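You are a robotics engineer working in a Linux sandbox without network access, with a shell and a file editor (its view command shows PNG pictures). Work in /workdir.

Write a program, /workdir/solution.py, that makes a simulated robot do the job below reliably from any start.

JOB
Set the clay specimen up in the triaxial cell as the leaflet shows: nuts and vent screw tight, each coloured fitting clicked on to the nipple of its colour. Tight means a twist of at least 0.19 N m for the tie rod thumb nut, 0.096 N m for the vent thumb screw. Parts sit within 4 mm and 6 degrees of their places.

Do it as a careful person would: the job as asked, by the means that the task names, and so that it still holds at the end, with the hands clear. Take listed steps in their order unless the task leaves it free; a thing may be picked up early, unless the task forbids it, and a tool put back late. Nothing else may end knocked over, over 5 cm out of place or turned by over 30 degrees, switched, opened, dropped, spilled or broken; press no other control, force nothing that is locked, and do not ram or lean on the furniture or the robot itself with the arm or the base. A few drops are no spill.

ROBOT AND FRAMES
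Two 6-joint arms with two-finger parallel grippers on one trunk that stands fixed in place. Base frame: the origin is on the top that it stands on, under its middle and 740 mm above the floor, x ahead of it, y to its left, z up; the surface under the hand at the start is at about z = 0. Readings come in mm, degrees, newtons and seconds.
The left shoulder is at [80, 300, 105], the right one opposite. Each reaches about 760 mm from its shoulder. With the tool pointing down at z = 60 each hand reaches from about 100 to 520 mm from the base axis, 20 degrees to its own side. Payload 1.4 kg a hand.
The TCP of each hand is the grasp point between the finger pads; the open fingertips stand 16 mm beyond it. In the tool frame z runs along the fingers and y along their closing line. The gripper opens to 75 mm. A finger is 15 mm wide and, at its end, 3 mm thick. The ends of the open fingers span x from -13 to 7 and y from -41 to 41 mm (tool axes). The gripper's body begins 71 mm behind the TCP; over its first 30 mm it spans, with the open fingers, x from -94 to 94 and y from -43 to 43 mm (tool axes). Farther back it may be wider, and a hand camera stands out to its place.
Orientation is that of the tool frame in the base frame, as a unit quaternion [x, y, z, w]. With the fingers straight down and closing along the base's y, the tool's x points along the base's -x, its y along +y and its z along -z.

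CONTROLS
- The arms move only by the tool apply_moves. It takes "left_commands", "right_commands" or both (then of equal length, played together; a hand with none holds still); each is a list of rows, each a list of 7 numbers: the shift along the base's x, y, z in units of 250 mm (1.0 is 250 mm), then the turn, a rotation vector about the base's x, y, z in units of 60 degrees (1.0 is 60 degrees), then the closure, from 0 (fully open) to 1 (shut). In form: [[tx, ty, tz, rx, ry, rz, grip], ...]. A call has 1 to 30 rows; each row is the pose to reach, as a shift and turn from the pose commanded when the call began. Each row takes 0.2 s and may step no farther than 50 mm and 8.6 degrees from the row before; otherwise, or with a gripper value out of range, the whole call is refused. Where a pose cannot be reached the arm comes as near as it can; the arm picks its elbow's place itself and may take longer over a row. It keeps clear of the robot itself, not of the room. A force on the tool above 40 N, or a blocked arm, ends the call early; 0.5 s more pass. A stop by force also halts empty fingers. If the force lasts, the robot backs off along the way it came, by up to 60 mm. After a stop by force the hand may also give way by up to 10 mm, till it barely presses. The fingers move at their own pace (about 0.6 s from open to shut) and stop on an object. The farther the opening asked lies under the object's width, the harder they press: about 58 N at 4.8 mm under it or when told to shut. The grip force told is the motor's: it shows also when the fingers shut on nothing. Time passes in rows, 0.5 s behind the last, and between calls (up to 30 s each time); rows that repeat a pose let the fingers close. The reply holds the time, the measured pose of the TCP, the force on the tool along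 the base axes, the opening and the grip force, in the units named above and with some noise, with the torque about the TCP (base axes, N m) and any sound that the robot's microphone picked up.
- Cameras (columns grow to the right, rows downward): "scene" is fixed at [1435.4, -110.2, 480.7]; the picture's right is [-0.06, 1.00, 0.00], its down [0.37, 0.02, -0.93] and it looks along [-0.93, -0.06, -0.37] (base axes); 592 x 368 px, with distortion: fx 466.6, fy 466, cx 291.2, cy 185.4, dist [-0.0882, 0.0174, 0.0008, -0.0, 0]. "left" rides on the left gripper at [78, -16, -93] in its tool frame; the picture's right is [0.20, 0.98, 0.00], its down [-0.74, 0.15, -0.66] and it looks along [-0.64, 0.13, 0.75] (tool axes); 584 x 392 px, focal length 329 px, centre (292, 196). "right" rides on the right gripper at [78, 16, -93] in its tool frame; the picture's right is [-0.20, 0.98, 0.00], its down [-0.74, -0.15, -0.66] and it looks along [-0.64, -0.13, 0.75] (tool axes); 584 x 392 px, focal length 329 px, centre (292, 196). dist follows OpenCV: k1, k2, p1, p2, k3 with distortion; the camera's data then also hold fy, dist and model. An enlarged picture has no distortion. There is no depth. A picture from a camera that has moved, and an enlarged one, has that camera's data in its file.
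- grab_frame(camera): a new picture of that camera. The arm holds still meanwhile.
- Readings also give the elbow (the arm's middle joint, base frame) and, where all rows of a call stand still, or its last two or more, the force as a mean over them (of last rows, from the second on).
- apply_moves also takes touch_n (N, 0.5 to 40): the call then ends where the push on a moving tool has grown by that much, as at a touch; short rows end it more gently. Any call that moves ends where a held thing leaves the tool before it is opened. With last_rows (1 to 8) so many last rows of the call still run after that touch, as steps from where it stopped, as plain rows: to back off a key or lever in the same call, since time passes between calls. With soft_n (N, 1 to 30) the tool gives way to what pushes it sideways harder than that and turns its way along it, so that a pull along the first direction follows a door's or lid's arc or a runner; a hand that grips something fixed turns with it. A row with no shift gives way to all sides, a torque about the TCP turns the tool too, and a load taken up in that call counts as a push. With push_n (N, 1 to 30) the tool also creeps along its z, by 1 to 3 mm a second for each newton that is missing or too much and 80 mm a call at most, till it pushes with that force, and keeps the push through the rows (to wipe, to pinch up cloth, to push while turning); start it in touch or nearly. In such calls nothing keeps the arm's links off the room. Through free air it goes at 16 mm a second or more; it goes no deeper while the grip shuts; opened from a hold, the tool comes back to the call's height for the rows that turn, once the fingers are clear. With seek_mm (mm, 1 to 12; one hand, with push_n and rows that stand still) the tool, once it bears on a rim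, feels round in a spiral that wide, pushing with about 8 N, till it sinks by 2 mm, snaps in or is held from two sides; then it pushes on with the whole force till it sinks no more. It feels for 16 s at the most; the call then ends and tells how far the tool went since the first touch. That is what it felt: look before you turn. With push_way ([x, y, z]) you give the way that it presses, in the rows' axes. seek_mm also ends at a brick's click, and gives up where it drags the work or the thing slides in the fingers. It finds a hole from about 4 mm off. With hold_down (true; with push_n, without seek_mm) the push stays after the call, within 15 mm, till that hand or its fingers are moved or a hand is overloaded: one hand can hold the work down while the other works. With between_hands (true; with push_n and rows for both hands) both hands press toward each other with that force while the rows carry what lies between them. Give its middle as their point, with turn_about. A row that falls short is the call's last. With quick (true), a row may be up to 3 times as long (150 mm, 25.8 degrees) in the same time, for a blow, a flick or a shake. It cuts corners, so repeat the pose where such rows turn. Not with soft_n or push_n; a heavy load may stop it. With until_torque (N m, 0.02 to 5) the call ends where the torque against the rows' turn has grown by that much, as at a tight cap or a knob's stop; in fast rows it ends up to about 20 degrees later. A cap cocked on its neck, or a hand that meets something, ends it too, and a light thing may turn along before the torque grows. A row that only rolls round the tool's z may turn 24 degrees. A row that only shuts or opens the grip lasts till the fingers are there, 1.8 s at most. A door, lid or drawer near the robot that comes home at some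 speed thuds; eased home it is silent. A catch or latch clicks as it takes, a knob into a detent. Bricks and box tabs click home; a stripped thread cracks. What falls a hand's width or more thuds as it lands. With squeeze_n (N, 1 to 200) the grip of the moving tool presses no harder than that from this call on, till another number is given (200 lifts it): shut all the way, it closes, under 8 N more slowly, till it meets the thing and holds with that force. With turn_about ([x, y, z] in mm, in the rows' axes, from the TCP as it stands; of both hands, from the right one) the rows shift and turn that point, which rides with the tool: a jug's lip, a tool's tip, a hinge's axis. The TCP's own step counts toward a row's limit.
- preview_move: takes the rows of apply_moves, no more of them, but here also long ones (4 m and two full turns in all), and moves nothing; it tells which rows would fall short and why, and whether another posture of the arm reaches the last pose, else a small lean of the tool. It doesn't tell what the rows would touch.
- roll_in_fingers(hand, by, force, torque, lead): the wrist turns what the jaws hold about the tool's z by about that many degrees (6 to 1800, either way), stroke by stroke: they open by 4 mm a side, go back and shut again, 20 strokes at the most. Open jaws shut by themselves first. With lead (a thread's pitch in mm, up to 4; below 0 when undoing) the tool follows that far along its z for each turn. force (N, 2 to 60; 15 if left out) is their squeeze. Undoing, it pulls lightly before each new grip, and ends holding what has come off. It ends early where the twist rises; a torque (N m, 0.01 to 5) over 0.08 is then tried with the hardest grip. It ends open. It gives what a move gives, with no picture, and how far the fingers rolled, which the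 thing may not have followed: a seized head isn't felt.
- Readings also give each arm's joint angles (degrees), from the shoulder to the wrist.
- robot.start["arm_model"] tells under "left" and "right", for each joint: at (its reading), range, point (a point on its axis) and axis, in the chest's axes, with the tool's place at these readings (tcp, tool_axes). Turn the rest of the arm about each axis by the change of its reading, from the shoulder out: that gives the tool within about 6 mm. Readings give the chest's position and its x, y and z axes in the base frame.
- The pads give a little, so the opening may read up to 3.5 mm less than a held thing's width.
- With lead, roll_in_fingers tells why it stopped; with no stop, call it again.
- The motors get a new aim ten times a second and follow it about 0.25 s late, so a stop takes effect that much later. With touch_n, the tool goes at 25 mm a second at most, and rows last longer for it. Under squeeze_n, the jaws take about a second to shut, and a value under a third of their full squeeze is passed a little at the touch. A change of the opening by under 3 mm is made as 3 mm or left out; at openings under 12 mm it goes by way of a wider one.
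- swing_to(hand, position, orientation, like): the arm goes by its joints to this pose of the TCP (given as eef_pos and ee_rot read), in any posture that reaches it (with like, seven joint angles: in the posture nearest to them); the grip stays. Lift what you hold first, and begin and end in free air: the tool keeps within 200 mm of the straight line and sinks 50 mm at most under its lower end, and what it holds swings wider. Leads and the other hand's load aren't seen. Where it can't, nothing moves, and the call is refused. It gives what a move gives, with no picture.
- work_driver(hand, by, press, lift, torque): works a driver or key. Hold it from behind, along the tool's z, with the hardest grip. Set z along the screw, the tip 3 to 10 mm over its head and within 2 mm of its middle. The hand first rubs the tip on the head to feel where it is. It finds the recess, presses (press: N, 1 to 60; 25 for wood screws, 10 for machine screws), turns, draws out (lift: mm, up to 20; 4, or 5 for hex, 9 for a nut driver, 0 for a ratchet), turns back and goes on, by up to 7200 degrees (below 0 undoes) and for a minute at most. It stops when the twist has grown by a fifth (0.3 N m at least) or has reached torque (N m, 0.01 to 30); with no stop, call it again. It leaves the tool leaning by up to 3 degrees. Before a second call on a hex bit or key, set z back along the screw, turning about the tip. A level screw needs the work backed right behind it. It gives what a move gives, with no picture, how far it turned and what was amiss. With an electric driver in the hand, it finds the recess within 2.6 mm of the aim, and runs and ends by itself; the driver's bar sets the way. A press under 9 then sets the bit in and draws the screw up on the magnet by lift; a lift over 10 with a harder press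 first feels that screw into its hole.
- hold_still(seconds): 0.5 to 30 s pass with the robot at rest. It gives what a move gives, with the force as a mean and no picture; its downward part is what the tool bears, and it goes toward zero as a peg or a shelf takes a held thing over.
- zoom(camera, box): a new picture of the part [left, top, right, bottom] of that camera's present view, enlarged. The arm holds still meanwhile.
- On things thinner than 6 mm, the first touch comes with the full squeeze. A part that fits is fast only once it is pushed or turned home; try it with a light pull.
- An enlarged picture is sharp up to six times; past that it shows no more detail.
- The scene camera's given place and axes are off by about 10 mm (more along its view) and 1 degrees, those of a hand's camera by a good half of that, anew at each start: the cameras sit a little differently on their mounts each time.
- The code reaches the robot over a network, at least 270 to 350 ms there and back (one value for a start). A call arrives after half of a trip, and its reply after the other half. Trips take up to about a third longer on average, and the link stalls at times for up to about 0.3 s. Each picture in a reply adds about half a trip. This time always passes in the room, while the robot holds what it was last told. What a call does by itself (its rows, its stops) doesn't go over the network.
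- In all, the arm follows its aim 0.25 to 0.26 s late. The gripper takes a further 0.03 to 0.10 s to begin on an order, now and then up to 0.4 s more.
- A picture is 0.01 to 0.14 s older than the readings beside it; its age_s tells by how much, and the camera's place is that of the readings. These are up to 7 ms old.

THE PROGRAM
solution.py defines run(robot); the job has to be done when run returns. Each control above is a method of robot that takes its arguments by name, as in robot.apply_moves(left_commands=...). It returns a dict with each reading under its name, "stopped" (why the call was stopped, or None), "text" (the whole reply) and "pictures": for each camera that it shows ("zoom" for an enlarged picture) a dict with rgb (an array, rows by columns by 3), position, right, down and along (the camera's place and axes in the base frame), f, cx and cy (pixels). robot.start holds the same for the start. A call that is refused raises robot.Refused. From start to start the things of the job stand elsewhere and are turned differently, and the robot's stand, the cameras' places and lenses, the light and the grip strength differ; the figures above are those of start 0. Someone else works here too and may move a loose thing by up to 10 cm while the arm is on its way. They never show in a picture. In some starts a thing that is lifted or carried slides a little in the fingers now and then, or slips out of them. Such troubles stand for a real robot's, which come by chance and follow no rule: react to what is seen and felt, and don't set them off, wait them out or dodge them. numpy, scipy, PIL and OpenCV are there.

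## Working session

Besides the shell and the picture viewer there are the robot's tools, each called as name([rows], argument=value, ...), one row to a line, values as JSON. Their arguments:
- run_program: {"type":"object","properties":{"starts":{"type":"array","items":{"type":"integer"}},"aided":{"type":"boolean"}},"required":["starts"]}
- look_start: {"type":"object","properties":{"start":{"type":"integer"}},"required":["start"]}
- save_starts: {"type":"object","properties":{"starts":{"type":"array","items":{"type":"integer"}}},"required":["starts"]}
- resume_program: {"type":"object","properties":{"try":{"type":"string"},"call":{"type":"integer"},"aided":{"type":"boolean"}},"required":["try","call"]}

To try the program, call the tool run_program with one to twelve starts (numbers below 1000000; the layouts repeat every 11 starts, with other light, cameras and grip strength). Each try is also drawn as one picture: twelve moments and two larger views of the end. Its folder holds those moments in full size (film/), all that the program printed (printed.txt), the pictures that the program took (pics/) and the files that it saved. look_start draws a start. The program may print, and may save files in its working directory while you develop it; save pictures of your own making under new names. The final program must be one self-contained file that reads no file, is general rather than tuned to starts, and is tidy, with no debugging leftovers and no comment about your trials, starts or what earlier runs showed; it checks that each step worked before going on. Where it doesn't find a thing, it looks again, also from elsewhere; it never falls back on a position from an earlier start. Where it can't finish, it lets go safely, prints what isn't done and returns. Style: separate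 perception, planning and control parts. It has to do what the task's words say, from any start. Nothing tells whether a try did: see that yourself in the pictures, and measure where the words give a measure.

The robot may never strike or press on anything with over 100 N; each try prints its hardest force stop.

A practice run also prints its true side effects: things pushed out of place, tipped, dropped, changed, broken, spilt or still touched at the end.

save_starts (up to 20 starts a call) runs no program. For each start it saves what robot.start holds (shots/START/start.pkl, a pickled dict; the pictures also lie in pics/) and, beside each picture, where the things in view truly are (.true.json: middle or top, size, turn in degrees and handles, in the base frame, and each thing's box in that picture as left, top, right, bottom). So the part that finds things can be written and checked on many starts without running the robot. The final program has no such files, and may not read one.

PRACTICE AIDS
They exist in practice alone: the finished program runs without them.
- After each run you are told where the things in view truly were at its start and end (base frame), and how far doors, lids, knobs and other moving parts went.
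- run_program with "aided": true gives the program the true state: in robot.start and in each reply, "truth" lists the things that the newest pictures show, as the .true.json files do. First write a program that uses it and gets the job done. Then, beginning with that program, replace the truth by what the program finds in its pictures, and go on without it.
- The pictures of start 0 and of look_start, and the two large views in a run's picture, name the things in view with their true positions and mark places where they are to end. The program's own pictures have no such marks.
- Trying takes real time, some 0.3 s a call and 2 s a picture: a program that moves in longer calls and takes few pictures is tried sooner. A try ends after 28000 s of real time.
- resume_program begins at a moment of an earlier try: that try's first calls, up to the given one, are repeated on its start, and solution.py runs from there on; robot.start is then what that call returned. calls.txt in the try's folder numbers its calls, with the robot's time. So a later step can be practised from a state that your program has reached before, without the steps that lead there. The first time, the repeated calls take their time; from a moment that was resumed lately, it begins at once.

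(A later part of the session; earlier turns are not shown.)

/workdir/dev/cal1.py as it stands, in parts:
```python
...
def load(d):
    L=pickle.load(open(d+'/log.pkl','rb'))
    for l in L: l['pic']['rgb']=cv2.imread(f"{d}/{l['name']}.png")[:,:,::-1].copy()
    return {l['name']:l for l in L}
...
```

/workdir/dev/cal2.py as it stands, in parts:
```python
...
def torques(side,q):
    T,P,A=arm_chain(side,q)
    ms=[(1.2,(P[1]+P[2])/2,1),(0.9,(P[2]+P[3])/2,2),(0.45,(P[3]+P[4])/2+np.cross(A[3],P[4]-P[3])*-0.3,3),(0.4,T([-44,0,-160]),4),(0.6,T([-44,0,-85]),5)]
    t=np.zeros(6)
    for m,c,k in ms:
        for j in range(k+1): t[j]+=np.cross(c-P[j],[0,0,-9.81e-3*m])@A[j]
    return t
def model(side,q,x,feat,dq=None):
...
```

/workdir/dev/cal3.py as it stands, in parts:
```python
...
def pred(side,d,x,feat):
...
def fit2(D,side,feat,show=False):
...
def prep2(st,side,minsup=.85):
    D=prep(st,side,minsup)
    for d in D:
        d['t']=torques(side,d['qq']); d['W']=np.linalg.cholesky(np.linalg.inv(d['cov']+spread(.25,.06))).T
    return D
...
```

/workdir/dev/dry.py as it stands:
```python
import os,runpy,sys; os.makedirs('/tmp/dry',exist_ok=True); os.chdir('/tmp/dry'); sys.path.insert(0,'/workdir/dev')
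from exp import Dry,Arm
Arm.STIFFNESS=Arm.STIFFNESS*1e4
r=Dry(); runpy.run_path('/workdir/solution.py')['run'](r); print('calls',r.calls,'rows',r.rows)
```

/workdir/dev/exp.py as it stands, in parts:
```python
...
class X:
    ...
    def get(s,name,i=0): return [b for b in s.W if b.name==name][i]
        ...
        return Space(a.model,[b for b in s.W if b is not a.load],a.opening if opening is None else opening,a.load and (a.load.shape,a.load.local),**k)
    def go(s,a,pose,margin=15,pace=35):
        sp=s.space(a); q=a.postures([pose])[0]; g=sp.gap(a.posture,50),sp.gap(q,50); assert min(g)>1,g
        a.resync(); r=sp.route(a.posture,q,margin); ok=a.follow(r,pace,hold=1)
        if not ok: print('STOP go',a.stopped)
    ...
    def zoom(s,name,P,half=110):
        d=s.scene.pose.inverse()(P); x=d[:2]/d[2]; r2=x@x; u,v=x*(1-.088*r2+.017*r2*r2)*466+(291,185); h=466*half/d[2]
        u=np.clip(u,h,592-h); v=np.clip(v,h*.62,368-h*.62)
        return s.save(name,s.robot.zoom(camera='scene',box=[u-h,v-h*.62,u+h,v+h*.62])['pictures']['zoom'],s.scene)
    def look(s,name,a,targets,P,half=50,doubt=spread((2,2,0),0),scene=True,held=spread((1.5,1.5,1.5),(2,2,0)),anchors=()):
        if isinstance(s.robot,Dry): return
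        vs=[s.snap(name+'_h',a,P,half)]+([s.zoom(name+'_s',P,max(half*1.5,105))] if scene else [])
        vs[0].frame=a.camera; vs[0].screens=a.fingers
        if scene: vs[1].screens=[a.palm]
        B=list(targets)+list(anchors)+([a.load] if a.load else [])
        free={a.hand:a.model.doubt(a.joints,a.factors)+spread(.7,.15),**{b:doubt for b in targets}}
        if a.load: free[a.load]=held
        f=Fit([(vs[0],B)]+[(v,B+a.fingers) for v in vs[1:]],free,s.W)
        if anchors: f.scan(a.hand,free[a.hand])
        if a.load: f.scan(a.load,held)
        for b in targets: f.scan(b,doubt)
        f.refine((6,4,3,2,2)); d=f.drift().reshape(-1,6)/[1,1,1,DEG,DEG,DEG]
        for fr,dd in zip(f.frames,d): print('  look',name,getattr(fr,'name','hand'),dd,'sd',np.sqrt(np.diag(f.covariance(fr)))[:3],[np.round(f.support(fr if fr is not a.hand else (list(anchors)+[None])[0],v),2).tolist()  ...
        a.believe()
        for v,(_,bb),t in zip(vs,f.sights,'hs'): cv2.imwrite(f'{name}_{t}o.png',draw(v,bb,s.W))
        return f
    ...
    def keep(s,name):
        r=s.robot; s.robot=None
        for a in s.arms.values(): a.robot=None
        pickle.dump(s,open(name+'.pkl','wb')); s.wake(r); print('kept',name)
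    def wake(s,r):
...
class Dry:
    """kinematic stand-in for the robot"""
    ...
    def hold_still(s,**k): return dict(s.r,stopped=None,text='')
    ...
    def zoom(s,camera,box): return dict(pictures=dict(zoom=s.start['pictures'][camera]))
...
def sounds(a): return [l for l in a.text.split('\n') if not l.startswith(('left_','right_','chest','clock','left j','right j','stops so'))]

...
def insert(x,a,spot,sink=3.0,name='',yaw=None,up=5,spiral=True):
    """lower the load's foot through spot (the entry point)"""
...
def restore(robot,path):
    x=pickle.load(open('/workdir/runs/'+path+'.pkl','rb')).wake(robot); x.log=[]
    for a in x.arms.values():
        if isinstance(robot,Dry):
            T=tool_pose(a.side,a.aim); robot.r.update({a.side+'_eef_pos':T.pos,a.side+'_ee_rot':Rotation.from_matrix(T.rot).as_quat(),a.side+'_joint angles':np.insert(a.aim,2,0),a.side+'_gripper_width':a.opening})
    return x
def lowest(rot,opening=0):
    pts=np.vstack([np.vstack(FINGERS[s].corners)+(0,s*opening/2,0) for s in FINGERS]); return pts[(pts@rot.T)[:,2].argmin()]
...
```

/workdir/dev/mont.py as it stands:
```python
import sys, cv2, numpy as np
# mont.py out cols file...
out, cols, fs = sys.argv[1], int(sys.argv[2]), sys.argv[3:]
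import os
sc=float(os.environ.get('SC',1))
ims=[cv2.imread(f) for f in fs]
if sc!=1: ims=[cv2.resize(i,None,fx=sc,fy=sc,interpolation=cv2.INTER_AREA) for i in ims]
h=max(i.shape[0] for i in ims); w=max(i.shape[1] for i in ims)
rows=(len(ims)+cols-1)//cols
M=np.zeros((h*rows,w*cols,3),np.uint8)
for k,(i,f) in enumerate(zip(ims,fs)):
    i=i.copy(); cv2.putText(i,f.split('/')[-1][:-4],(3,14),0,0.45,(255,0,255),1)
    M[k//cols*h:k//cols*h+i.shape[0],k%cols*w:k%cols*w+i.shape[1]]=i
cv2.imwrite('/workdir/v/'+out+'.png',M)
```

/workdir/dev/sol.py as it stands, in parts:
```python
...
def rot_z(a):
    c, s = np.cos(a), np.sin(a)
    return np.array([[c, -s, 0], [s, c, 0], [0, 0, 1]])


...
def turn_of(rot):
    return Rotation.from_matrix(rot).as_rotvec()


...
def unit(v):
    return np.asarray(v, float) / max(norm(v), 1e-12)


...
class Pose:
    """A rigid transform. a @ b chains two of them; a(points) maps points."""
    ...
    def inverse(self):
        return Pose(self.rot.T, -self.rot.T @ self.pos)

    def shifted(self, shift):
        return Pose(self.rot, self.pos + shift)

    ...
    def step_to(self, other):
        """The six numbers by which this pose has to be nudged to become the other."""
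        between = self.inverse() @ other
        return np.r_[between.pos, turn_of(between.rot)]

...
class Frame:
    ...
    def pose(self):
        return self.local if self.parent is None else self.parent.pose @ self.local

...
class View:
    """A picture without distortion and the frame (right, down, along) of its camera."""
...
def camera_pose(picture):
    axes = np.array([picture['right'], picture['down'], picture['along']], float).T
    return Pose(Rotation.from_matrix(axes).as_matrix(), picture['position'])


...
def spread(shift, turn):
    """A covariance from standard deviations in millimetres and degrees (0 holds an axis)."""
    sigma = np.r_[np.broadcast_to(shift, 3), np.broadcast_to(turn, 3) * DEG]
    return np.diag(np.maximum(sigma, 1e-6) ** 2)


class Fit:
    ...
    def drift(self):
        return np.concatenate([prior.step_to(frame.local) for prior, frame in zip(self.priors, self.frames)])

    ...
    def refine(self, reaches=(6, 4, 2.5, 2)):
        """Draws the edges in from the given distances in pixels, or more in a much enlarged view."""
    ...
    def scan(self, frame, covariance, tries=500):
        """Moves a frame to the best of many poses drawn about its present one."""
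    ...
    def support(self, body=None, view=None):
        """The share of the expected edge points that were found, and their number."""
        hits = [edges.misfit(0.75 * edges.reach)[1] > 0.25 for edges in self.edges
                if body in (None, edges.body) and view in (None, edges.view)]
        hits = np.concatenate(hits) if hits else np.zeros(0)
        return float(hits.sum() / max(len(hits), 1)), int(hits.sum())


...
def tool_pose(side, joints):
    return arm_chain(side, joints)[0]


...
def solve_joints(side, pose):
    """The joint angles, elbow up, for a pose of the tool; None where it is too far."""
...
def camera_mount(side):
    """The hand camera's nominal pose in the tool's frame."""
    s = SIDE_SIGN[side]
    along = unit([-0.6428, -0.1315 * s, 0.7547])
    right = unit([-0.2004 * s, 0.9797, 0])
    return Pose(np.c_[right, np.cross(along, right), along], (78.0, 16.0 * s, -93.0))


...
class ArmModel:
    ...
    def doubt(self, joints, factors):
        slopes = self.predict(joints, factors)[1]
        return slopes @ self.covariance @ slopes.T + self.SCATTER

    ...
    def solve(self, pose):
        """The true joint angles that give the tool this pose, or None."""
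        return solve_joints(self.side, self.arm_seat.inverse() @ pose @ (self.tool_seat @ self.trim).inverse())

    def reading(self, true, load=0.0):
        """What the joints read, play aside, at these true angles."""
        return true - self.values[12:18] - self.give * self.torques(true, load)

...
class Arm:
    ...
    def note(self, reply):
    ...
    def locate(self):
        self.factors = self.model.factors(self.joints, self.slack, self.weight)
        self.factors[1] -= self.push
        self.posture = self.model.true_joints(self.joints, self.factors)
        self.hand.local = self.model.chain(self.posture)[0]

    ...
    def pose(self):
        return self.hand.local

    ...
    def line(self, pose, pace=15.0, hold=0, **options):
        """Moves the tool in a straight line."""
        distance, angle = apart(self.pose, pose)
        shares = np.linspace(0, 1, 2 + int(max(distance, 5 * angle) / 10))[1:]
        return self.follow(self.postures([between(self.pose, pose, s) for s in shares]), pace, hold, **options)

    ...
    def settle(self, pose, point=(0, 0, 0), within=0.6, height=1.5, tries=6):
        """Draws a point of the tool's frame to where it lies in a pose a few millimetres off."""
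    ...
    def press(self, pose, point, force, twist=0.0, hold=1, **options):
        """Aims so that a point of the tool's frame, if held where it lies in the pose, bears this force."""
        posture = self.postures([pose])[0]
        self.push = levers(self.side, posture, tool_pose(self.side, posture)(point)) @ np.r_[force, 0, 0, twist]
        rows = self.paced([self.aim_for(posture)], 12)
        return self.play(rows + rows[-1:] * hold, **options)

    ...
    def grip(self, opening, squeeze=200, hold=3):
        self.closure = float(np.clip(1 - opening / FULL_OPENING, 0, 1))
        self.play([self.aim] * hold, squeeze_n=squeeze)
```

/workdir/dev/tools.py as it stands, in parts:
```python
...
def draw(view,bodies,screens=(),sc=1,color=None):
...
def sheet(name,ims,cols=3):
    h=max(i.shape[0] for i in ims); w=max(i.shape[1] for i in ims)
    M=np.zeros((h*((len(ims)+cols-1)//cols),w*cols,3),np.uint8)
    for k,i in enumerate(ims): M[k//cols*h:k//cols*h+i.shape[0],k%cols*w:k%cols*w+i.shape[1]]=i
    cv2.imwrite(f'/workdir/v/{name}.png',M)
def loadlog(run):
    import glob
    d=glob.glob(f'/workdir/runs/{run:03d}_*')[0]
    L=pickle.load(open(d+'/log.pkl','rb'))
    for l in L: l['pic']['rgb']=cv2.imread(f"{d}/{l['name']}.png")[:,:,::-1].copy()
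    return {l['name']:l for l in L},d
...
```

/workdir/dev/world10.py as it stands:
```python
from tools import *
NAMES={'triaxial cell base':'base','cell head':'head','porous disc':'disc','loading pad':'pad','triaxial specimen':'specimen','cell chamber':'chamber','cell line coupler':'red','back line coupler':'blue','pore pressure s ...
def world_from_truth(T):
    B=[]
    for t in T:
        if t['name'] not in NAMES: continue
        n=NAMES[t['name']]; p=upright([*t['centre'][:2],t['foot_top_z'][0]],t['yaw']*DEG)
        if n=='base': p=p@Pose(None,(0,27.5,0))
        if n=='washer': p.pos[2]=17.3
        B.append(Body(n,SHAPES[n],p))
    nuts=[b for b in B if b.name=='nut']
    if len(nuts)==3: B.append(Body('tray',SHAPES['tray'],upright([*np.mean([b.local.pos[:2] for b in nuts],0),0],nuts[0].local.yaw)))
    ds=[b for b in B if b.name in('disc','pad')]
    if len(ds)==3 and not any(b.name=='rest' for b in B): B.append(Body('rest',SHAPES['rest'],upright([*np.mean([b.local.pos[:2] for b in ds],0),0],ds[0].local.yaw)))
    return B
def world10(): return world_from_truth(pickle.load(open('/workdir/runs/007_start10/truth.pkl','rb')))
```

View /workdir/v/a.png

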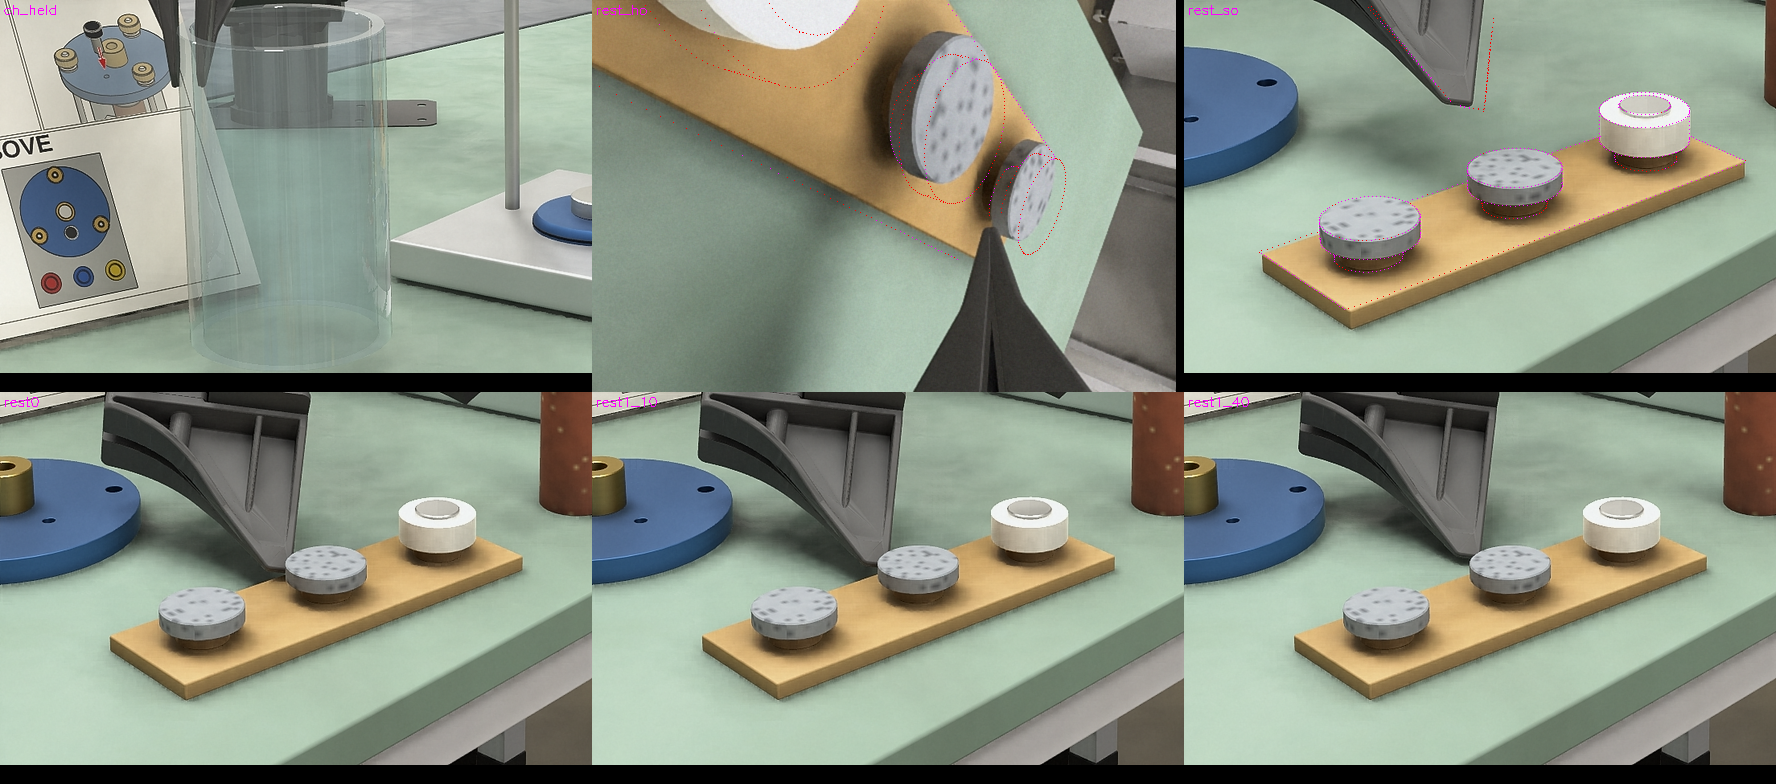

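```bash
cd /workdir/dev; export OMP_NUM_THREADS=1; cat > q2.py <<'EOF'
from exp import *
L,d=loadlog(20); x=restore(Dry(),'020_start10/s2'); a=x.R
print('trim',Pose().step_to(a.model.trim)/a.model.UNITS); print(a.model.values.reshape(5,6))
l=L['rest_h']; a.hand.local=Pose(*l['hands']['right'][:2]); H0=a.hand.local@a.model.trim.inverse(); a.hand.local=H0
for f,s in zip(a.fingers,FINGERS): f.local=Pose(None,(0,s*l['hands']['right'][2]/2,0))
print('q',a.model.solve(H0@a.model.trim))
vh=View(l['pic'],a.camera); vh.screens=a.fingers; vs=View(L['rest_s']['pic'],x.scene); vs.screens=[a.palm]
B=[b for b in x.W if b.name in('disc','pad','rest')]
cov=spread(5,1)
f=Fit([(vh,B),(vs,B+a.fingers)],{a.hand:cov},x.W); f.scan(a.hand,cov,3000).refine()
print(f.drift()/a.model.UNITS,a.hand.local.pos-H0.pos,[f.support(None,v) for v in(vh,vs)])
sheet('a',[draw(vh,B,x.W),draw(vs,B+a.fingers,x.W)],2)
EOF
timeout 300 python3 q2.py
```

```text
trim [ 0.05 -0.54 -2.65  0.34 -0.25  0.12]
[[  0.07  -0.08   0.35  -0.09   0.08   0.04]
 [-22.62   4.1    1.46   0.13  -0.67   0.06]
 [  0.53   0.02  -0.82  -5.79   2.24   0.54]
 [  0.     0.06   0.17   0.23   1.44   0.3 ]
 [  0.12  -0.02   0.     0.03   0.02   0.01]]
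q [ 3.7  64.81 48.42  9.51 97.27 84.35]
[-3.74 -0.3  -7.41 -0.09 -0.11 -0.  ] [-6.4  -3.23  4.2 ] [(0.8065173116089613, 396), (0.8522167487684729, 692)]
```

View /workdir/v/a.png

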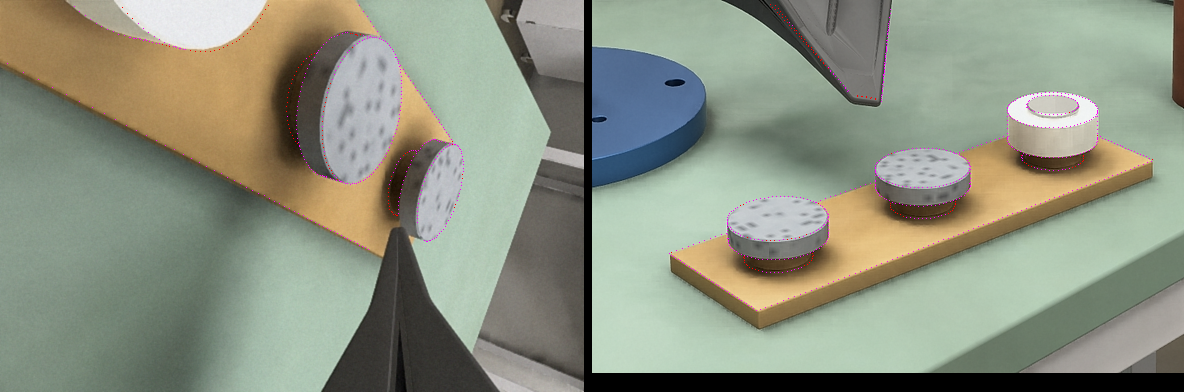

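```bash
cd /workdir/dev; cat t_model.py cal3.py; ls *.pkl
```

```text
from cal1 import *
import time
for st in (10,21):
    L=load(f'/workdir/runs/009_start{st}')
    sc=Frame(camera_pose(L['s_full']['pic'])); v=View(L['s_full']['pic'],sc); W=world10()
    s,_=shift_search(v,W,60); sc.local=sc.local.nudged([0,0,0,s[1]/v.focal,-s[0]/v.focal,0]); f=Fit([(v,W)],{sc:spread(15,3)}).refine((8,6,4,3,2,2))
    print(st,'scene',camera_pose(L['s_full']['pic']).step_to(sc.local)/[1,1,1,DEG,DEG,DEG],f.support())
    out={'scene':(sc.local.rot,sc.local.pos)}
    leaf=upright((466,-519,0),124*DEG)
    for px,h in ({10:[((66,260),0),((38,126),265),((222,106),265),((53,233),3)],21:[((89,268),0),((37,124),265),((223,88),265),((61,230),3)]}[st]):
        print('  leaflet',leaf.inverse()(v.on_level(px,h)))
    for side in('left','right'):
        cam=Frame(camera_mount(side)); v2=View(L[f'f{side}0']['pic'],cam)
        B=[Body('f',finger_shape(k),Pose(None,(0,37.5*k,0))) for k in (1,-1)]
        s,_=shift_search(v2,B,25,blur=1.5)
        cam.local=cam.local.nudged([-s[0]*130/v2.focal,-s[1]*130/v2.focal,0,0,0,0])
        Fit([(v2,B)],{cam:spread(5,.2)}).refine((12,12,10,8,6,4,3))
        print(side,'mount',camera_mount(side).step_to(cam.local)/[1,1,1,DEG,DEG,DEG])
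        A=[d for d in pickle.load(open(f'cal{st}.pkl','rb')) if d['side']==side]; prev=A[0]['q']
        M=ArmModel(side); errs=[]; t=time.time()
        R,p=cam.local.rot,cam.local.pos
        # tool nudge -> camera nudge
        K=np.zeros((6,6)); K[:3,:3]=R.T; K[3:,3:]=R.T; K[:3,3:]=R.T@np.cross(np.eye(3),p).T
        for d in A:
            dq=d['q']-prev; prev=d['q']
            if d['sup'][0]<.85: continue
            q=solve_joints(side,Pose(*d['read'])@camera_mount(side).inverse())
            fac=M.factors(q,np.tanh(dq/2),0); seen=Pose(*d['true'])@cam.local.inverse()
            errs.append(M.predict(q,fac)[0].step_to(seen)/[1,1,1,DEG,DEG,DEG])
            M.learn(q,fac,seen,K.T@np.linalg.inv(d['cov'])@K)
        errs=np.array(errs); print(' n',len(errs),'time',time.time()-t); print(np.linalg.norm(errs[:,:3],axis=1).round(1)); print(M.values.reshape(-1,6))
        out[side]=dict(mount=(R,p),values=M.values,cov=M.covariance)
    pickle.dump(out,open(f'known{st}.pkl','wb'))
from cal2 import *
def cols(side,q,t,dq,f):
    if f=='off': return np.ones(6)
    if f=='flex': return t
    if f=='play': return np.tanh(t/0.1)
    if f=='gain': return (q-[30,0,90,60,90,0])/60
    if f=='dir': return np.tanh(dq/2)
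    if f=='sin': return np.sin(2*q*DEG)
    if f=='cos': return np.cos(2*q*DEG)
def pred(side,d,x,feat):
    q=d['qq']; C=[cols(side,q,d['t'],d['dq'],f) for f in feat]
    dq=sum(c*x[12+6*i:18+6*i] for i,c in enumerate(C))
    T,P,A=arm_chain(side,q+dq); r=arm_root(side)*[1,1,0]
    W=Pose(None,r)@Pose(rot_of(x[9:12]*DEG),x[6:9])@Pose(None,-r)
    cam=T@camera_mount(side).nudged(x[:6]*[1,1,1,DEG,DEG,DEG])
    Jq=np.vstack([cam.rot.T@np.cross(A,cam.pos-P).T,cam.rot.T@A.T])*DEG
    Jr=np.block([[cam.rot.T,cam.rot.T@np.cross(np.eye(3),cam.pos-r).T*DEG],[np.zeros((3,3)),cam.rot.T*DEG]])
    return W@cam,np.hstack([np.diag([1,1,1,DEG,DEG,DEG]),Jr]+[Jq*c for c in C])
SIG=dict(off=3,flex=.5,play=.3,gain=.5,dir=.3,sin=.3,cos=.3)
def fit2(D,side,feat,show=False):
    s=np.r_[[5]*3,[.6]*3,[10]*3,[2]*3,np.repeat([SIG[f] for f in feat],6)]; x=np.zeros(len(s))
    for it in range(8):
        H=np.diag(1/s**2); g=-x/s**2; E=[]; c=0
        for d in D:
            p,J=pred(side,d,x,feat); e=p.step_to(Pose(*d['true'])); E.append(e/[1,1,1,DEG,DEG,DEG])
            J=d['W']@J; e=d['W']@e; w=1/(1+e@e/20) if it>1 else 1; c+=20*np.log(1+e@e/20)
            H+=w*J.T@J; g+=w*J.T@e
        x+=np.linalg.solve(H,g)
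    print(side,feat,'cost %.0f'%c,np.median(np.abs(E),0)*1.48)
    if show: print(np.c_[x.reshape(-1,6),np.sqrt(np.diag(np.linalg.inv(H))).reshape(-1,6)])
    return x,np.array(E)
def prep2(st,side,minsup=.85):
    D=prep(st,side,minsup)
    for d in D:
        d['t']=torques(side,d['qq']); d['W']=np.linalg.cholesky(np.linalg.inv(d['cov']+spread(.25,.06))).T
    return D
if __name__=='__main__':
  for st in (10,21):
    for side in('left','right'):
        D=prep2(st,side); print(st,len(D))
        for feat in (['off'],['off','flex'],['off','flex','play'],['off','flex','dir'],['off','flex','gain'],['off','flex','sin','cos']):
            fit2(D,side,feat,feat[-1]=='dir')
cal10.pkl
cal21.pkl
dims.pkl
gripviews.pkl
known10.pkl
known21.pkl
poses.pkl
```

```bash
cd /workdir/dev; export OMP_NUM_THREADS=1; cat cal2.py | head -30; cat >> q2.py <<'EOF'
q=a.model.reading(a.model.solve(Pose(*l['hands']['right'][:2])))
pickle.dump(dict(qq=q,cam=(a.camera.pose.rot,a.camera.pose.pos)),open('/tmp/far.pkl','wb'))
for s in (10,3):
  S=pickle.load(open(f'/workdir/shots/{s}/start.pkl','rb'))
  for side in('left','right'):
    T=Pose(Rotation.from_quat(S[side+'_ee_rot']).as_matrix(),S[side+'_eef_pos']); print(camera_mount(side).step_to(T.inverse()@camera_pose(S['pictures'][side]))/a.model.UNITS)
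EOF
timeout 200 python3 q2.py | tail -4; cat > q3.py <<'EOF'
from cal3 import *
far=pickle.load(open('/tmp/far.pkl','rb')); far['t']=torques('right',far['qq']); far['dq']=np.zeros(6)
D=prep2(10,'right'); Q=np.array([d['qq'] for d in D]); print(Q.min(0),Q.max(0),far['qq'])
for feat in (['off','flex','dir'],['off','flex','dir','gain'],['off','flex','dir','sin','cos'],['off','flex','dir','play'],['off','flex','dir','gain','sin','cos']):
    x,E=fit2(D,'right',feat,True); p,_=pred('right',far,x,feat); print('   far error',far['cam'][1]-p.pos,turn_of(far['cam'][0]@p.rot.T)/DEG)
EOF
timeout 300 python3 q3.py
```

```text
from cal1 import *
def torques(side,q):
    T,P,A=arm_chain(side,q)
    ms=[(1.2,(P[1]+P[2])/2,1),(0.9,(P[2]+P[3])/2,2),(0.45,(P[3]+P[4])/2+np.cross(A[3],P[4]-P[3])*-0.3,3),(0.4,T([-44,0,-160]),4),(0.6,T([-44,0,-85]),5)]
    t=np.zeros(6)
    for m,c,k in ms:
        for j in range(k+1): t[j]+=np.cross(c-P[j],[0,0,-9.81e-3*m])@A[j]
    return t
def model(side,q,x,feat,dq=None):
    t=torques(side,q); k=0; d=x[6:12].copy(); k=12; W=Pose()
    for f in feat:
        if f=='flex': d+=x[k:k+6]*t
        if f=='play': d+=x[k:k+6]*np.tanh(t/0.1)
        if f=='gain': d+=x[k:k+6]*(q-[30,0,90,60,90,0])/60
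        if f=='dir': d+=x[k:k+6]*np.tanh(dq/2)
        if f=='sin': d+=x[k:k+6]*np.sin(2*q*DEG)
        if f=='cos': d+=x[k:k+6]*np.cos(2*q*DEG)
        if f=='root': W=Pose(rot_of(x[k+3:k+6]*DEG*.3),x[k:k+3]*2)
        k+=6
    return W@tool_pose(side,q+d)@camera_mount(side).nudged(x[:6]*[3,3,3,.3*DEG,.3*DEG,.3*DEG])
from scipy.optimize import least_squares
def fit(D,side,feat,show=False):
    def res(x,raw=False):
        out=[]
        for d in D:
            e=Pose(*d['true']).step_to(model(side,d['qq'],x,feat,d['dq']))
            out.append(e/[1,1,1,DEG,DEG,DEG] if raw else d['W']@e)
        return np.array(out) if raw else np.r_[np.concatenate(out),x/3]
    r=least_squares(res,np.zeros(12+6*len(feat)),loss='soft_l1')
    e=res(r.x,True)
[-0.72  0.78 -0.33 -0.09  0.14 -0.21]
[-1.17  0.67 -0.44 -0.04 -0.12  0.  ]
[-0.2   0.8   0.06 -0.04  0.1  -0.13]
[ 1.44  1.04  0.16 -0.14 -0.19  0.06]
[ 11.29 -44.41  48.72  21.19  61.95 -94.31] [ 69.54  24.01 153.6   82.86 128.69  67.77] [ 3.18 64.07 48.23 15.04 95.08 83.81]
right ['off', 'flex', 'dir'] cost 372 [0.36 0.47 0.43 0.11 0.11 0.12]
[[ -3.5   -4.36  -5.34   0.48  -0.05   0.11   1.29   0.33   0.24   0.04   0.37   0.43]
 [-22.68   4.     1.78   0.09  -0.65   0.18   0.25   0.21   0.56   0.04   0.05   1.66]
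 [  0.41  -0.01  -0.84  -5.86   2.25   0.45   1.66   0.07   0.38   0.12   0.04   0.57]
 [  0.     0.05   0.18   0.26   1.33  -0.     0.5    0.01   0.06   0.07   0.19   0.5 ]
 [ -0.11   0.03   0.01  -0.03  -0.02  -0.01   0.01   0.01   0.01   0.02   0.02   0.02]]
   far error [-6.49 -3.17  3.44] [-0.03 -0.02 -0.07]
right ['off', 'flex', 'dir', 'gain'] cost 348 [0.4  0.5  0.35 0.08 0.09 0.11]
[[ -3.48  -4.07  -5.69   0.55  -0.03   0.12   1.29   0.35   0.26   0.04   0.37   0.43]
 [-22.69   4.25   2.07   0.09  -0.62   0.17   0.27   0.23   0.62   0.04   0.05   1.66]
 [  0.38  -0.24  -1.01  -6.07   2.27   0.42   1.66   0.29   0.49   0.16   0.04   0.57]
 [  0.     0.08   0.26   0.25   0.18  -0.     0.5    0.05   0.09   0.1    0.43   0.5 ]
 [ -0.13   0.04   0.02  -0.02  -0.03   0.02   0.01   0.02   0.01   0.02   0.02   0.02]
 [  0.12  -0.26  -0.17  -0.    -0.36  -0.1    0.05   0.39   0.06   0.11   0.21   0.04]]
   far error [-5.7  -2.3   3.61] [ 0.1  -0.03 -0.11]
right ['off', 'flex', 'dir', 'sin', 'cos'] cost 330 [0.41 0.41 0.33 0.09 0.09 0.11]
[[ -3.54  -3.82  -5.74   0.53  -0.05   0.1    1.29   0.36   0.26   0.04   0.37   0.43]
 [-22.58   4.1    2.12   0.07  -0.63   0.2    0.27   0.24   0.61   0.04   0.05   1.66]
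 [  0.44  -0.62  -0.39  -6.14   2.34   0.42   1.67   0.24   0.49   0.17   0.07   0.57]
 [  0.     0.18   0.15   0.28   0.14  -0.     0.5    0.05   0.08   0.1    0.42   0.5 ]
 [ -0.11   0.04   0.02  -0.02  -0.03   0.01   0.01   0.02   0.01   0.02   0.02   0.02]
 [ -0.05  -0.53   0.08  -0.03   0.26  -0.06   0.08   0.2    0.04   0.09   0.11   0.03]
 [ -0.06  -0.16  -0.02  -0.03   0.12   0.06   0.03   0.08   0.04   0.05   0.08   0.02]]
   far error [-5.41 -3.03 12.33] [ 0.09 -0.78 -0.18]
right ['off', 'flex', 'dir', 'play'] cost 364 [0.34 0.46 0.39 0.09 0.1  0.13]
[[ -3.51  -4.44  -5.24   0.44  -0.05   0.11   1.29   0.33   0.23   0.04   0.37   0.43]
 [-22.51   4.04   2.03   0.11  -0.68   0.19   0.25   0.21   0.56   0.04   0.05   1.66]
 [  0.42  -0.02  -0.76  -5.91   2.24   0.47   1.66   0.31   0.48   0.12   0.04   0.57]
 [  0.     0.05   0.18   0.25   0.5   -0.     0.5    0.01   0.06   0.07   0.3    0.5 ]
 [ -0.11   0.03   0.    -0.03  -0.01  -0.01   0.01   0.01   0.01   0.02   0.02   0.02]
 [  0.     0.01  -0.01   0.05   0.21  -0.     0.3    0.3    0.3    0.04   0.06   0.3 ]]
   far error [-6.51 -3.35  3.41] [-0.05 -0.06 -0.07]
right ['off', 'flex', 'dir', 'gain', 'sin', 'cos'] cost 322 [0.43 0.42 0.34 0.09 0.08 0.11]
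[[ -3.53  -3.83  -5.83   0.57  -0.05   0.1    1.29   0.36   0.27   0.05   0.37   0.43]
 [-22.73   4.13   2.08   0.07  -0.61   0.19   0.28   0.24   0.62   0.04   0.05   1.66]
 [  0.43  -0.63  -0.59  -6.17   2.36   0.39   1.67   0.37   0.57   0.18   0.08   0.57]
 [  0.     0.18   0.19   0.27   0.02  -0.     0.5    0.07   0.1    0.1    0.44   0.5 ]
 [ -0.13   0.04   0.02  -0.02  -0.03   0.02   0.01   0.02   0.01   0.02   0.02   0.02]
 [  0.06  -0.02  -0.03  -0.12  -0.22  -0.13   0.34   0.4    0.15   0.34   0.34   0.05]
 [ -0.05  -0.52   0.06  -0.07   0.12   0.01   0.09   0.21   0.08   0.1    0.18   0.04]
 [ -0.03  -0.18  -0.03  -0.09   0.12   0.08   0.18   0.09   0.05   0.18   0.08   0.03]]
   far error [-5.06 -2.84 13.28] [ 0.26 -0.84 -0.28]
```

```bash
cd /workdir/dev; export OMP_NUM_THREADS=1; cat > q4.py <<'EOF'
from exp import *
L,d=loadlog(20); far=pickle.load(open('/tmp/far.pkl','rb'))
p=L['rest_h']['pic']; print({k:v for k,v in p.items() if k!='rgb'})
T=tool_pose('right',far['qq']); C=T@camera_mount('right'); print(C.pos,camera_pose(p).pos,turn_of(C.rot@camera_pose(p).rot.T)/DEG)
print(solve_joints('right',camera_pose(p)@camera_mount('right').inverse()),far['qq'])
EOF
python3 q4.py; grep -n "def prep" -A12 cal2.py; cat cal1.py | head -30
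```

```text
{'position': array([ 686.1, -152.2,   90.3]), 'right': array([ 0.6 , -0.06,  0.8 ]), 'down': array([-0.58, -0.72,  0.38]), 'along': array([ 0.55, -0.69, -0.47]), 'f': 546.6, 'cx': 388.6, 'cy': 271.0, 'age_s': 0.041}
[ 686.65 -149.01   89.43] [ 686.1 -152.2   90.3] [-0.03  0.02  0.18]
[ 2.88 63.61 48.95 14.76 94.97 83.76] [ 3.18 64.07 48.23 15.04 95.08 83.81]
35:def prep(st,side,minsup=.85):
36-    A=[d for d in pickle.load(open(f'cal{st}.pkl','rb')) if d['side']==side]; prev=A[0]['q']
37-    for d in A:
38-        d['dq']=d['q']-prev; prev=d['q']
39-        d['qq']=solve_joints(side,Pose(*d['read'])@camera_mount(side).inverse())
40-        d['W']=np.linalg.cholesky(np.linalg.inv(d['cov']+spread(.4,.1))).T
41-    return [d for d in A if d['sup'][0]>minsup]
42-if __name__=='__main__':
43-  for st in (10,21):
44-    for side in('left','right'):
45-        D=prep(st,side); print(st,len(D))
46-        for feat in ([],['flex'],['flex','play'],['flex','dir'],['flex','gain'],['flex','root'],['flex','play','dir','gain']):
47-            fit(D,side,feat,len(feat)==4)
from world10 import *
import sys,os
def load(d):
    L=pickle.load(open(d+'/log.pkl','rb'))
    for l in L: l['pic']['rgb']=cv2.imread(f"{d}/{l['name']}.png")[:,:,::-1].copy()
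    return {l['name']:l for l in L}
def fingers(w=75):
    s=Shape()
    for k in(-1,1):
        s.block([[x,k*(w/2+y),z] for x,y,z in [(-8,0,12),(6,0,12),(-8,4,12),(6,4,12),(-90,0,-60),(16,0,-60),(-90,20,-60),(16,32,-60)]])
    return s.box((-90,-45,-90),(2,45,-58),edges=False)
if __name__=='__main__':
  st=sys.argv[1]
  L=load(f'/workdir/runs/009_start{st}'); B=world10()
  for b in B:
    if b.name=='base': b.local=upright((409,-94.2,0),144.62*DEG)@Pose(None,(0,27.5,0))
  out=[];ims=[]
  for side in('left','right'):
    for i in range(45):
        l=L[f'{side}{i}']; c0=camera_pose(l['pic']); v=View(l['pic'],Frame(c0))
        v.screens=[Body('f',fingers(),camera_mount(side).inverse(),v.frame)]
        s,sc=shift_search(v,B,60,blur=2.5)
        v.frame.local=v.frame.local.nudged([0,0,0,s[1]/v.focal,-s[0]/v.focal,0])
        f=Fit([(v,B)],{v.frame:spread(15,3)}).refine((20,20,16,16,12,12,8,8,6,6,4,3,2))
        m=camera_mount(side).inverse()
        e=(c0@m).step_to(v.frame.local@m)/[1,1,1,DEG,DEG,DEG]
        q=np.delete(l['r'][side+'_joint angles'],2)
        out.append(dict(side=side,i=i,q=q,read=(c0.rot,c0.pos),true=(v.frame.local.rot,v.frame.local.pos),cov=f.covariance(v.frame),sup=f.support()))
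        if i<14: print(side,i,q,e,np.round(f.support(),2))
  pickle.dump(out,open(f'cal{st}.pkl','wb'))
```

```bash
cd /workdir; tail -22 runs/020_start10/calls.txt | cut -c1-200; ls runs/020_start10; cat > solution.py <<'EOF'
import sys; sys.path.insert(0,'/workdir/dev')
from exp import *
def run(robot):
    x=restore(robot,'020_start10/s2'); a=x.R; rest=x.get('rest')
    R=aim(0,50)@rot_z(80*DEG); tip=lowest(R); loc=[35,8,8]; p=rest.pose(loc); T=Pose(R,p-R@tip); a.grip(0)
    x.go(a,T.shifted(UP*30),8); x.look('rest',a,[rest],p,80,doubt=spread((1,1,0),(0,0,.5)),anchors=[b for b in x.W if b.name in('disc','pad')])
    p=rest.pose(loc); T=Pose(R,p-R@tip); a.line(T.shifted(UP*4),6); a.settle(T.shifted(UP*4),tip); a.line(T,3); a.bias[:]=0
    for f in (1,2,4):
        a.press(T,tip,(0,0,-f)); print('tip',a.pose(tip)-p,a.force,a.lag,sounds(a))
    x.zoom('rest0',p,140)
    d=unit([-1,.15,0])
    for s in (0,10,25,40):
        a.press(T.shifted(d*s),tip,d*2-UP*4); print(s,'tip',a.pose(tip)-p,a.force,a.lag,sounds(a)); x.zoom(f'rest1_{s}',p,140)
    a.press(a.pose,tip,(0,0,0)); a.line(a.pose.shifted(UP*30)); x.zoom('rest2',p,140)
EOF
python3 - <<'EOF'
p='/workdir/dev/exp.py'; s=open(p).read()
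s=s.replace("        if isinstance(s.robot,Dry): return\n","        if isinstance(s.robot,Dry): return\n        a.note(s.robot.hold_still(seconds=1.0)); a.model.trim=Pose(); a.locate()\n")
s=s.replace("a.model.doubt(a.joints,a.factors)+spread(.7,.15)","a.model.doubt(a.joints,a.factors)+spread(2.5,.3)")
s=s.replace("f.scan(a.hand,free[a.hand])","f.scan(a.hand,free[a.hand],1500)")
s=s.replace("    def go(s,a,pose,margin=15,pace=35):\n","    def go(s,a,pose,margin=15,pace=35):\n        a.model.trim=Pose(); a.locate()\n")
open(p,'w').write(s)
EOF
export OMP_NUM_THREADS=1; timeout 300 python3 dev/dry.py | tail -1 | cut -c1-300; grep -n "" runs/020_start10/calls.txt | tail -1
```

```text
183 271.9 s zoom
184 274.4 s apply_moves
185 275.5 s apply_moves
186 276.9 s apply_moves
187 278.0 s apply_moves
188 279.1 s apply_moves
189 280.2 s apply_moves
190 281.3 s apply_moves
191 282.9 s apply_moves
192 286.1 s apply_moves
193 286.4 s zoom
194 290.2 s apply_moves
195 290.6 s zoom
196 294.4 s apply_moves
197 294.8 s zoom
198 298.6 s apply_moves
199 299.0 s zoom
200 302.8 s apply_moves
201 303.2 s zoom
202 304.7 s apply_moves
203 306.3 s apply_moves
204 306.7 s zoom
calls.txt
ch_h.png
ch_held.png
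ch_ho.png
ch_s.png
ch_so.png
film
film.png
log.pkl
pickcham3_h.png
pickcham3_ho.png
pickcham3_s.png
pickcham3_so.png
pics
printed.txt
red_free.png
red_h.png
red_ho.png
red_s.png
red_so.png
rest0.png
rest1_0.png
rest1_10.png
rest1_25.png
rest1_40.png
rest2.png
rest_h.png
rest_ho.png
rest_s.png
rest_so.png
s2.pkl
solution.py
calls 13 rows 50
204:204 306.7 s zoom
```

```bash
cd /workdir; sed -n 172,183p runs/020_start10/calls.txt; python3 - <<'EOF'
p='/workdir/dev/exp.py'; s=open(p).read()
s=s.replace("        r=s.robot; s.robot=None\n","        r=s.robot; clock=r.hold_still(seconds=.5).get('clock'); s.robot=None\n").replace("print('kept',name)","print('kept',name,'at clock',clock)")
open(p,'w').write(s)
EOF
```

```text
172 254.2 s apply_moves
173 255.2 s apply_moves
174 256.4 s apply_moves
175 257.5 s apply_moves
176 258.9 s apply_moves
177 260.2 s apply_moves
178 261.9 s apply_moves
179 263.5 s apply_moves
180 265.2 s apply_moves
181 270.8 s apply_moves
182 271.3 s zoom
183 271.9 s zoom
```

resume_program(try="020_start10", call=179)

```text
start 10: the program ran to its end; ended at 300 s after 22 calls; force stops 0; side effects: none; picture: runs/021_start10/film.png
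truly, at the start (base frame, mm): triaxial cell base middle [409.0, -94.0, 99.0], turned 145.0 degrees; porous disc middle [815.0, -264.0, 20.0], turned 128.0 degrees; porous disc middle [772.0, -209.0, 20.0], turned 128.0 degrees; triaxial specimen middle [648.0, -73.0, 38.0], turned 166.0 degrees; loading pad middle [729.0, -154.0, 24.0], turned 128.0 degrees; cell chamber middle [545.0, -268.0, 71.0], turned 119.0 degrees; cell head middle [668.0, -375.0, 18.0], turned 141.0 degrees; loading ram middle [123.0, 129.0, 53.0], turned 121.0 degrees; tie rod thumb nut middle [217.0, -26.0, 16.0], turned 121.0 degrees; tie rod thumb nut middle [186.0, 25.0, 16.0], turned 121.0 degrees; tie rod thumb nut middle [155.0, 76.0, 16.0], turned 121.0 degrees; vent thumb screw middle [183.0, 166.0, 35.0], turned 121.0 degrees; cell line coupler middle [400.0, 222.0, 17.0], turned 120.0 degrees; back line coupler middle [493.0, 89.0, 17.0], turned 119.0 degrees; pore pressure sensor middle [453.0, 174.0, 25.0], turned 161.0 degrees; leaflet middle [466.0, -519.0, 133.0], turned 124.0 degrees
truly, at the end (base frame, mm): triaxial cell base middle [409.0, -94.0, 99.0], turned 145.0 degrees; porous disc middle [815.0, -264.0, 20.0], turned 128.0 degrees; porous disc middle [771.0, -209.0, 20.0], turned 128.0 degrees; triaxial specimen middle [648.0, -73.0, 38.0], turned 166.0 degrees; loading pad middle [728.0, -154.0, 24.0], turned 128.0 degrees; cell chamber middle [384.0, 118.0, 71.0], turned 166.0 degrees; cell head middle [668.0, -375.0, 18.0], turned 141.0 degrees; loading ram middle [123.0, 129.0, 53.0], turned 121.0 degrees; tie rod thumb nut middle [217.0, -26.0, 16.0], turned 121.0 degrees; tie rod thumb nut middle [186.0, 25.0, 16.0], turned 121.0 degrees; tie rod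 thumb nut middle [155.0, 76.0, 16.0], turned 121.0 degrees; vent thumb screw middle [183.0, 166.0, 35.0], turned 121.0 degrees; cell line coupler middle [494.0, -64.0, 44.0], turned 86.0 degrees; back line coupler middle [452.0, -34.0, 44.0], turned 110.0 degrees; pore pressure sensor middle [410.0, -4.0, 52.0], turned 141.0 degrees; disc rest middle [771.0, -209.0, 8.0], turned 128.0 degrees
STOP go stopped in row 21 (right hand): the arm was blocked; the commanded pose is now the measured one
  look rest hand [ 5.99  0.11 -0.84  0.4  -0.63  0.34] sd [0.06 0.04 0.06] [[0.09, 9.0], [0.97, 125.0]]
  look rest rest [-0.12 -1.23  0.    0.    0.   -0.18] sd [0.06 0.06 0.  ] [[0.12, 25.0], [0.72, 176.0]]
tip [-0.57  1.4  10.87] [ 3.5  1.5 -0.5] [ 0.04  2.42 -1.77  2.1   0.34 -0.1 ] []
tip [-5.09  0.5   2.76] [-0.4 -0.6 -0.1] [-0.05  3.16 -2.72  2.79  0.26 -0.11] []
tip [-6.3   0.06  2.33] [-1.8  1.   2. ] [-0.04  4.38 -2.38  4.77  0.45 -0.37] []
0 tip [-7.99  1.64  2.21] [-1.1 -0.1  2.2] [ 0.2   4.31 -1.29  5.59  0.19 -0.7 ] []
10 tip [-12.99   1.45  18.67] [-5.5 -0.4  1.9] [ 0.34  5.55 -2.05  7.8   0.41 -0.86] []
25 tip [-33.21  -0.16  -5.7 ] [ 0.3 -0.9  1.5] [ 0.5   3.19 -0.67  5.69 -0.03 -0.87] []
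40 tip [-48.31   2.14  -5.61] [ 3.7 -0.8  1.8] [ 0.46  2.93 -0.01  5.01 -0.18 -0.94] []
```

```bash
cd /workdir/runs/021_start10; ls film; python3 ../../dev/mont.py a 3 rest_ho.png rest_so.png rest0.png rest1_0.png rest1_10.png rest1_25.png
```

```text
00_169s.png
01_179s.png
02_190s.png
03_200s.png
04_210s.png
05_222s.png
06_234s.png
07_249s.png
08_263s.png
09_282s.png
10_297s.png
11_300s.png
```

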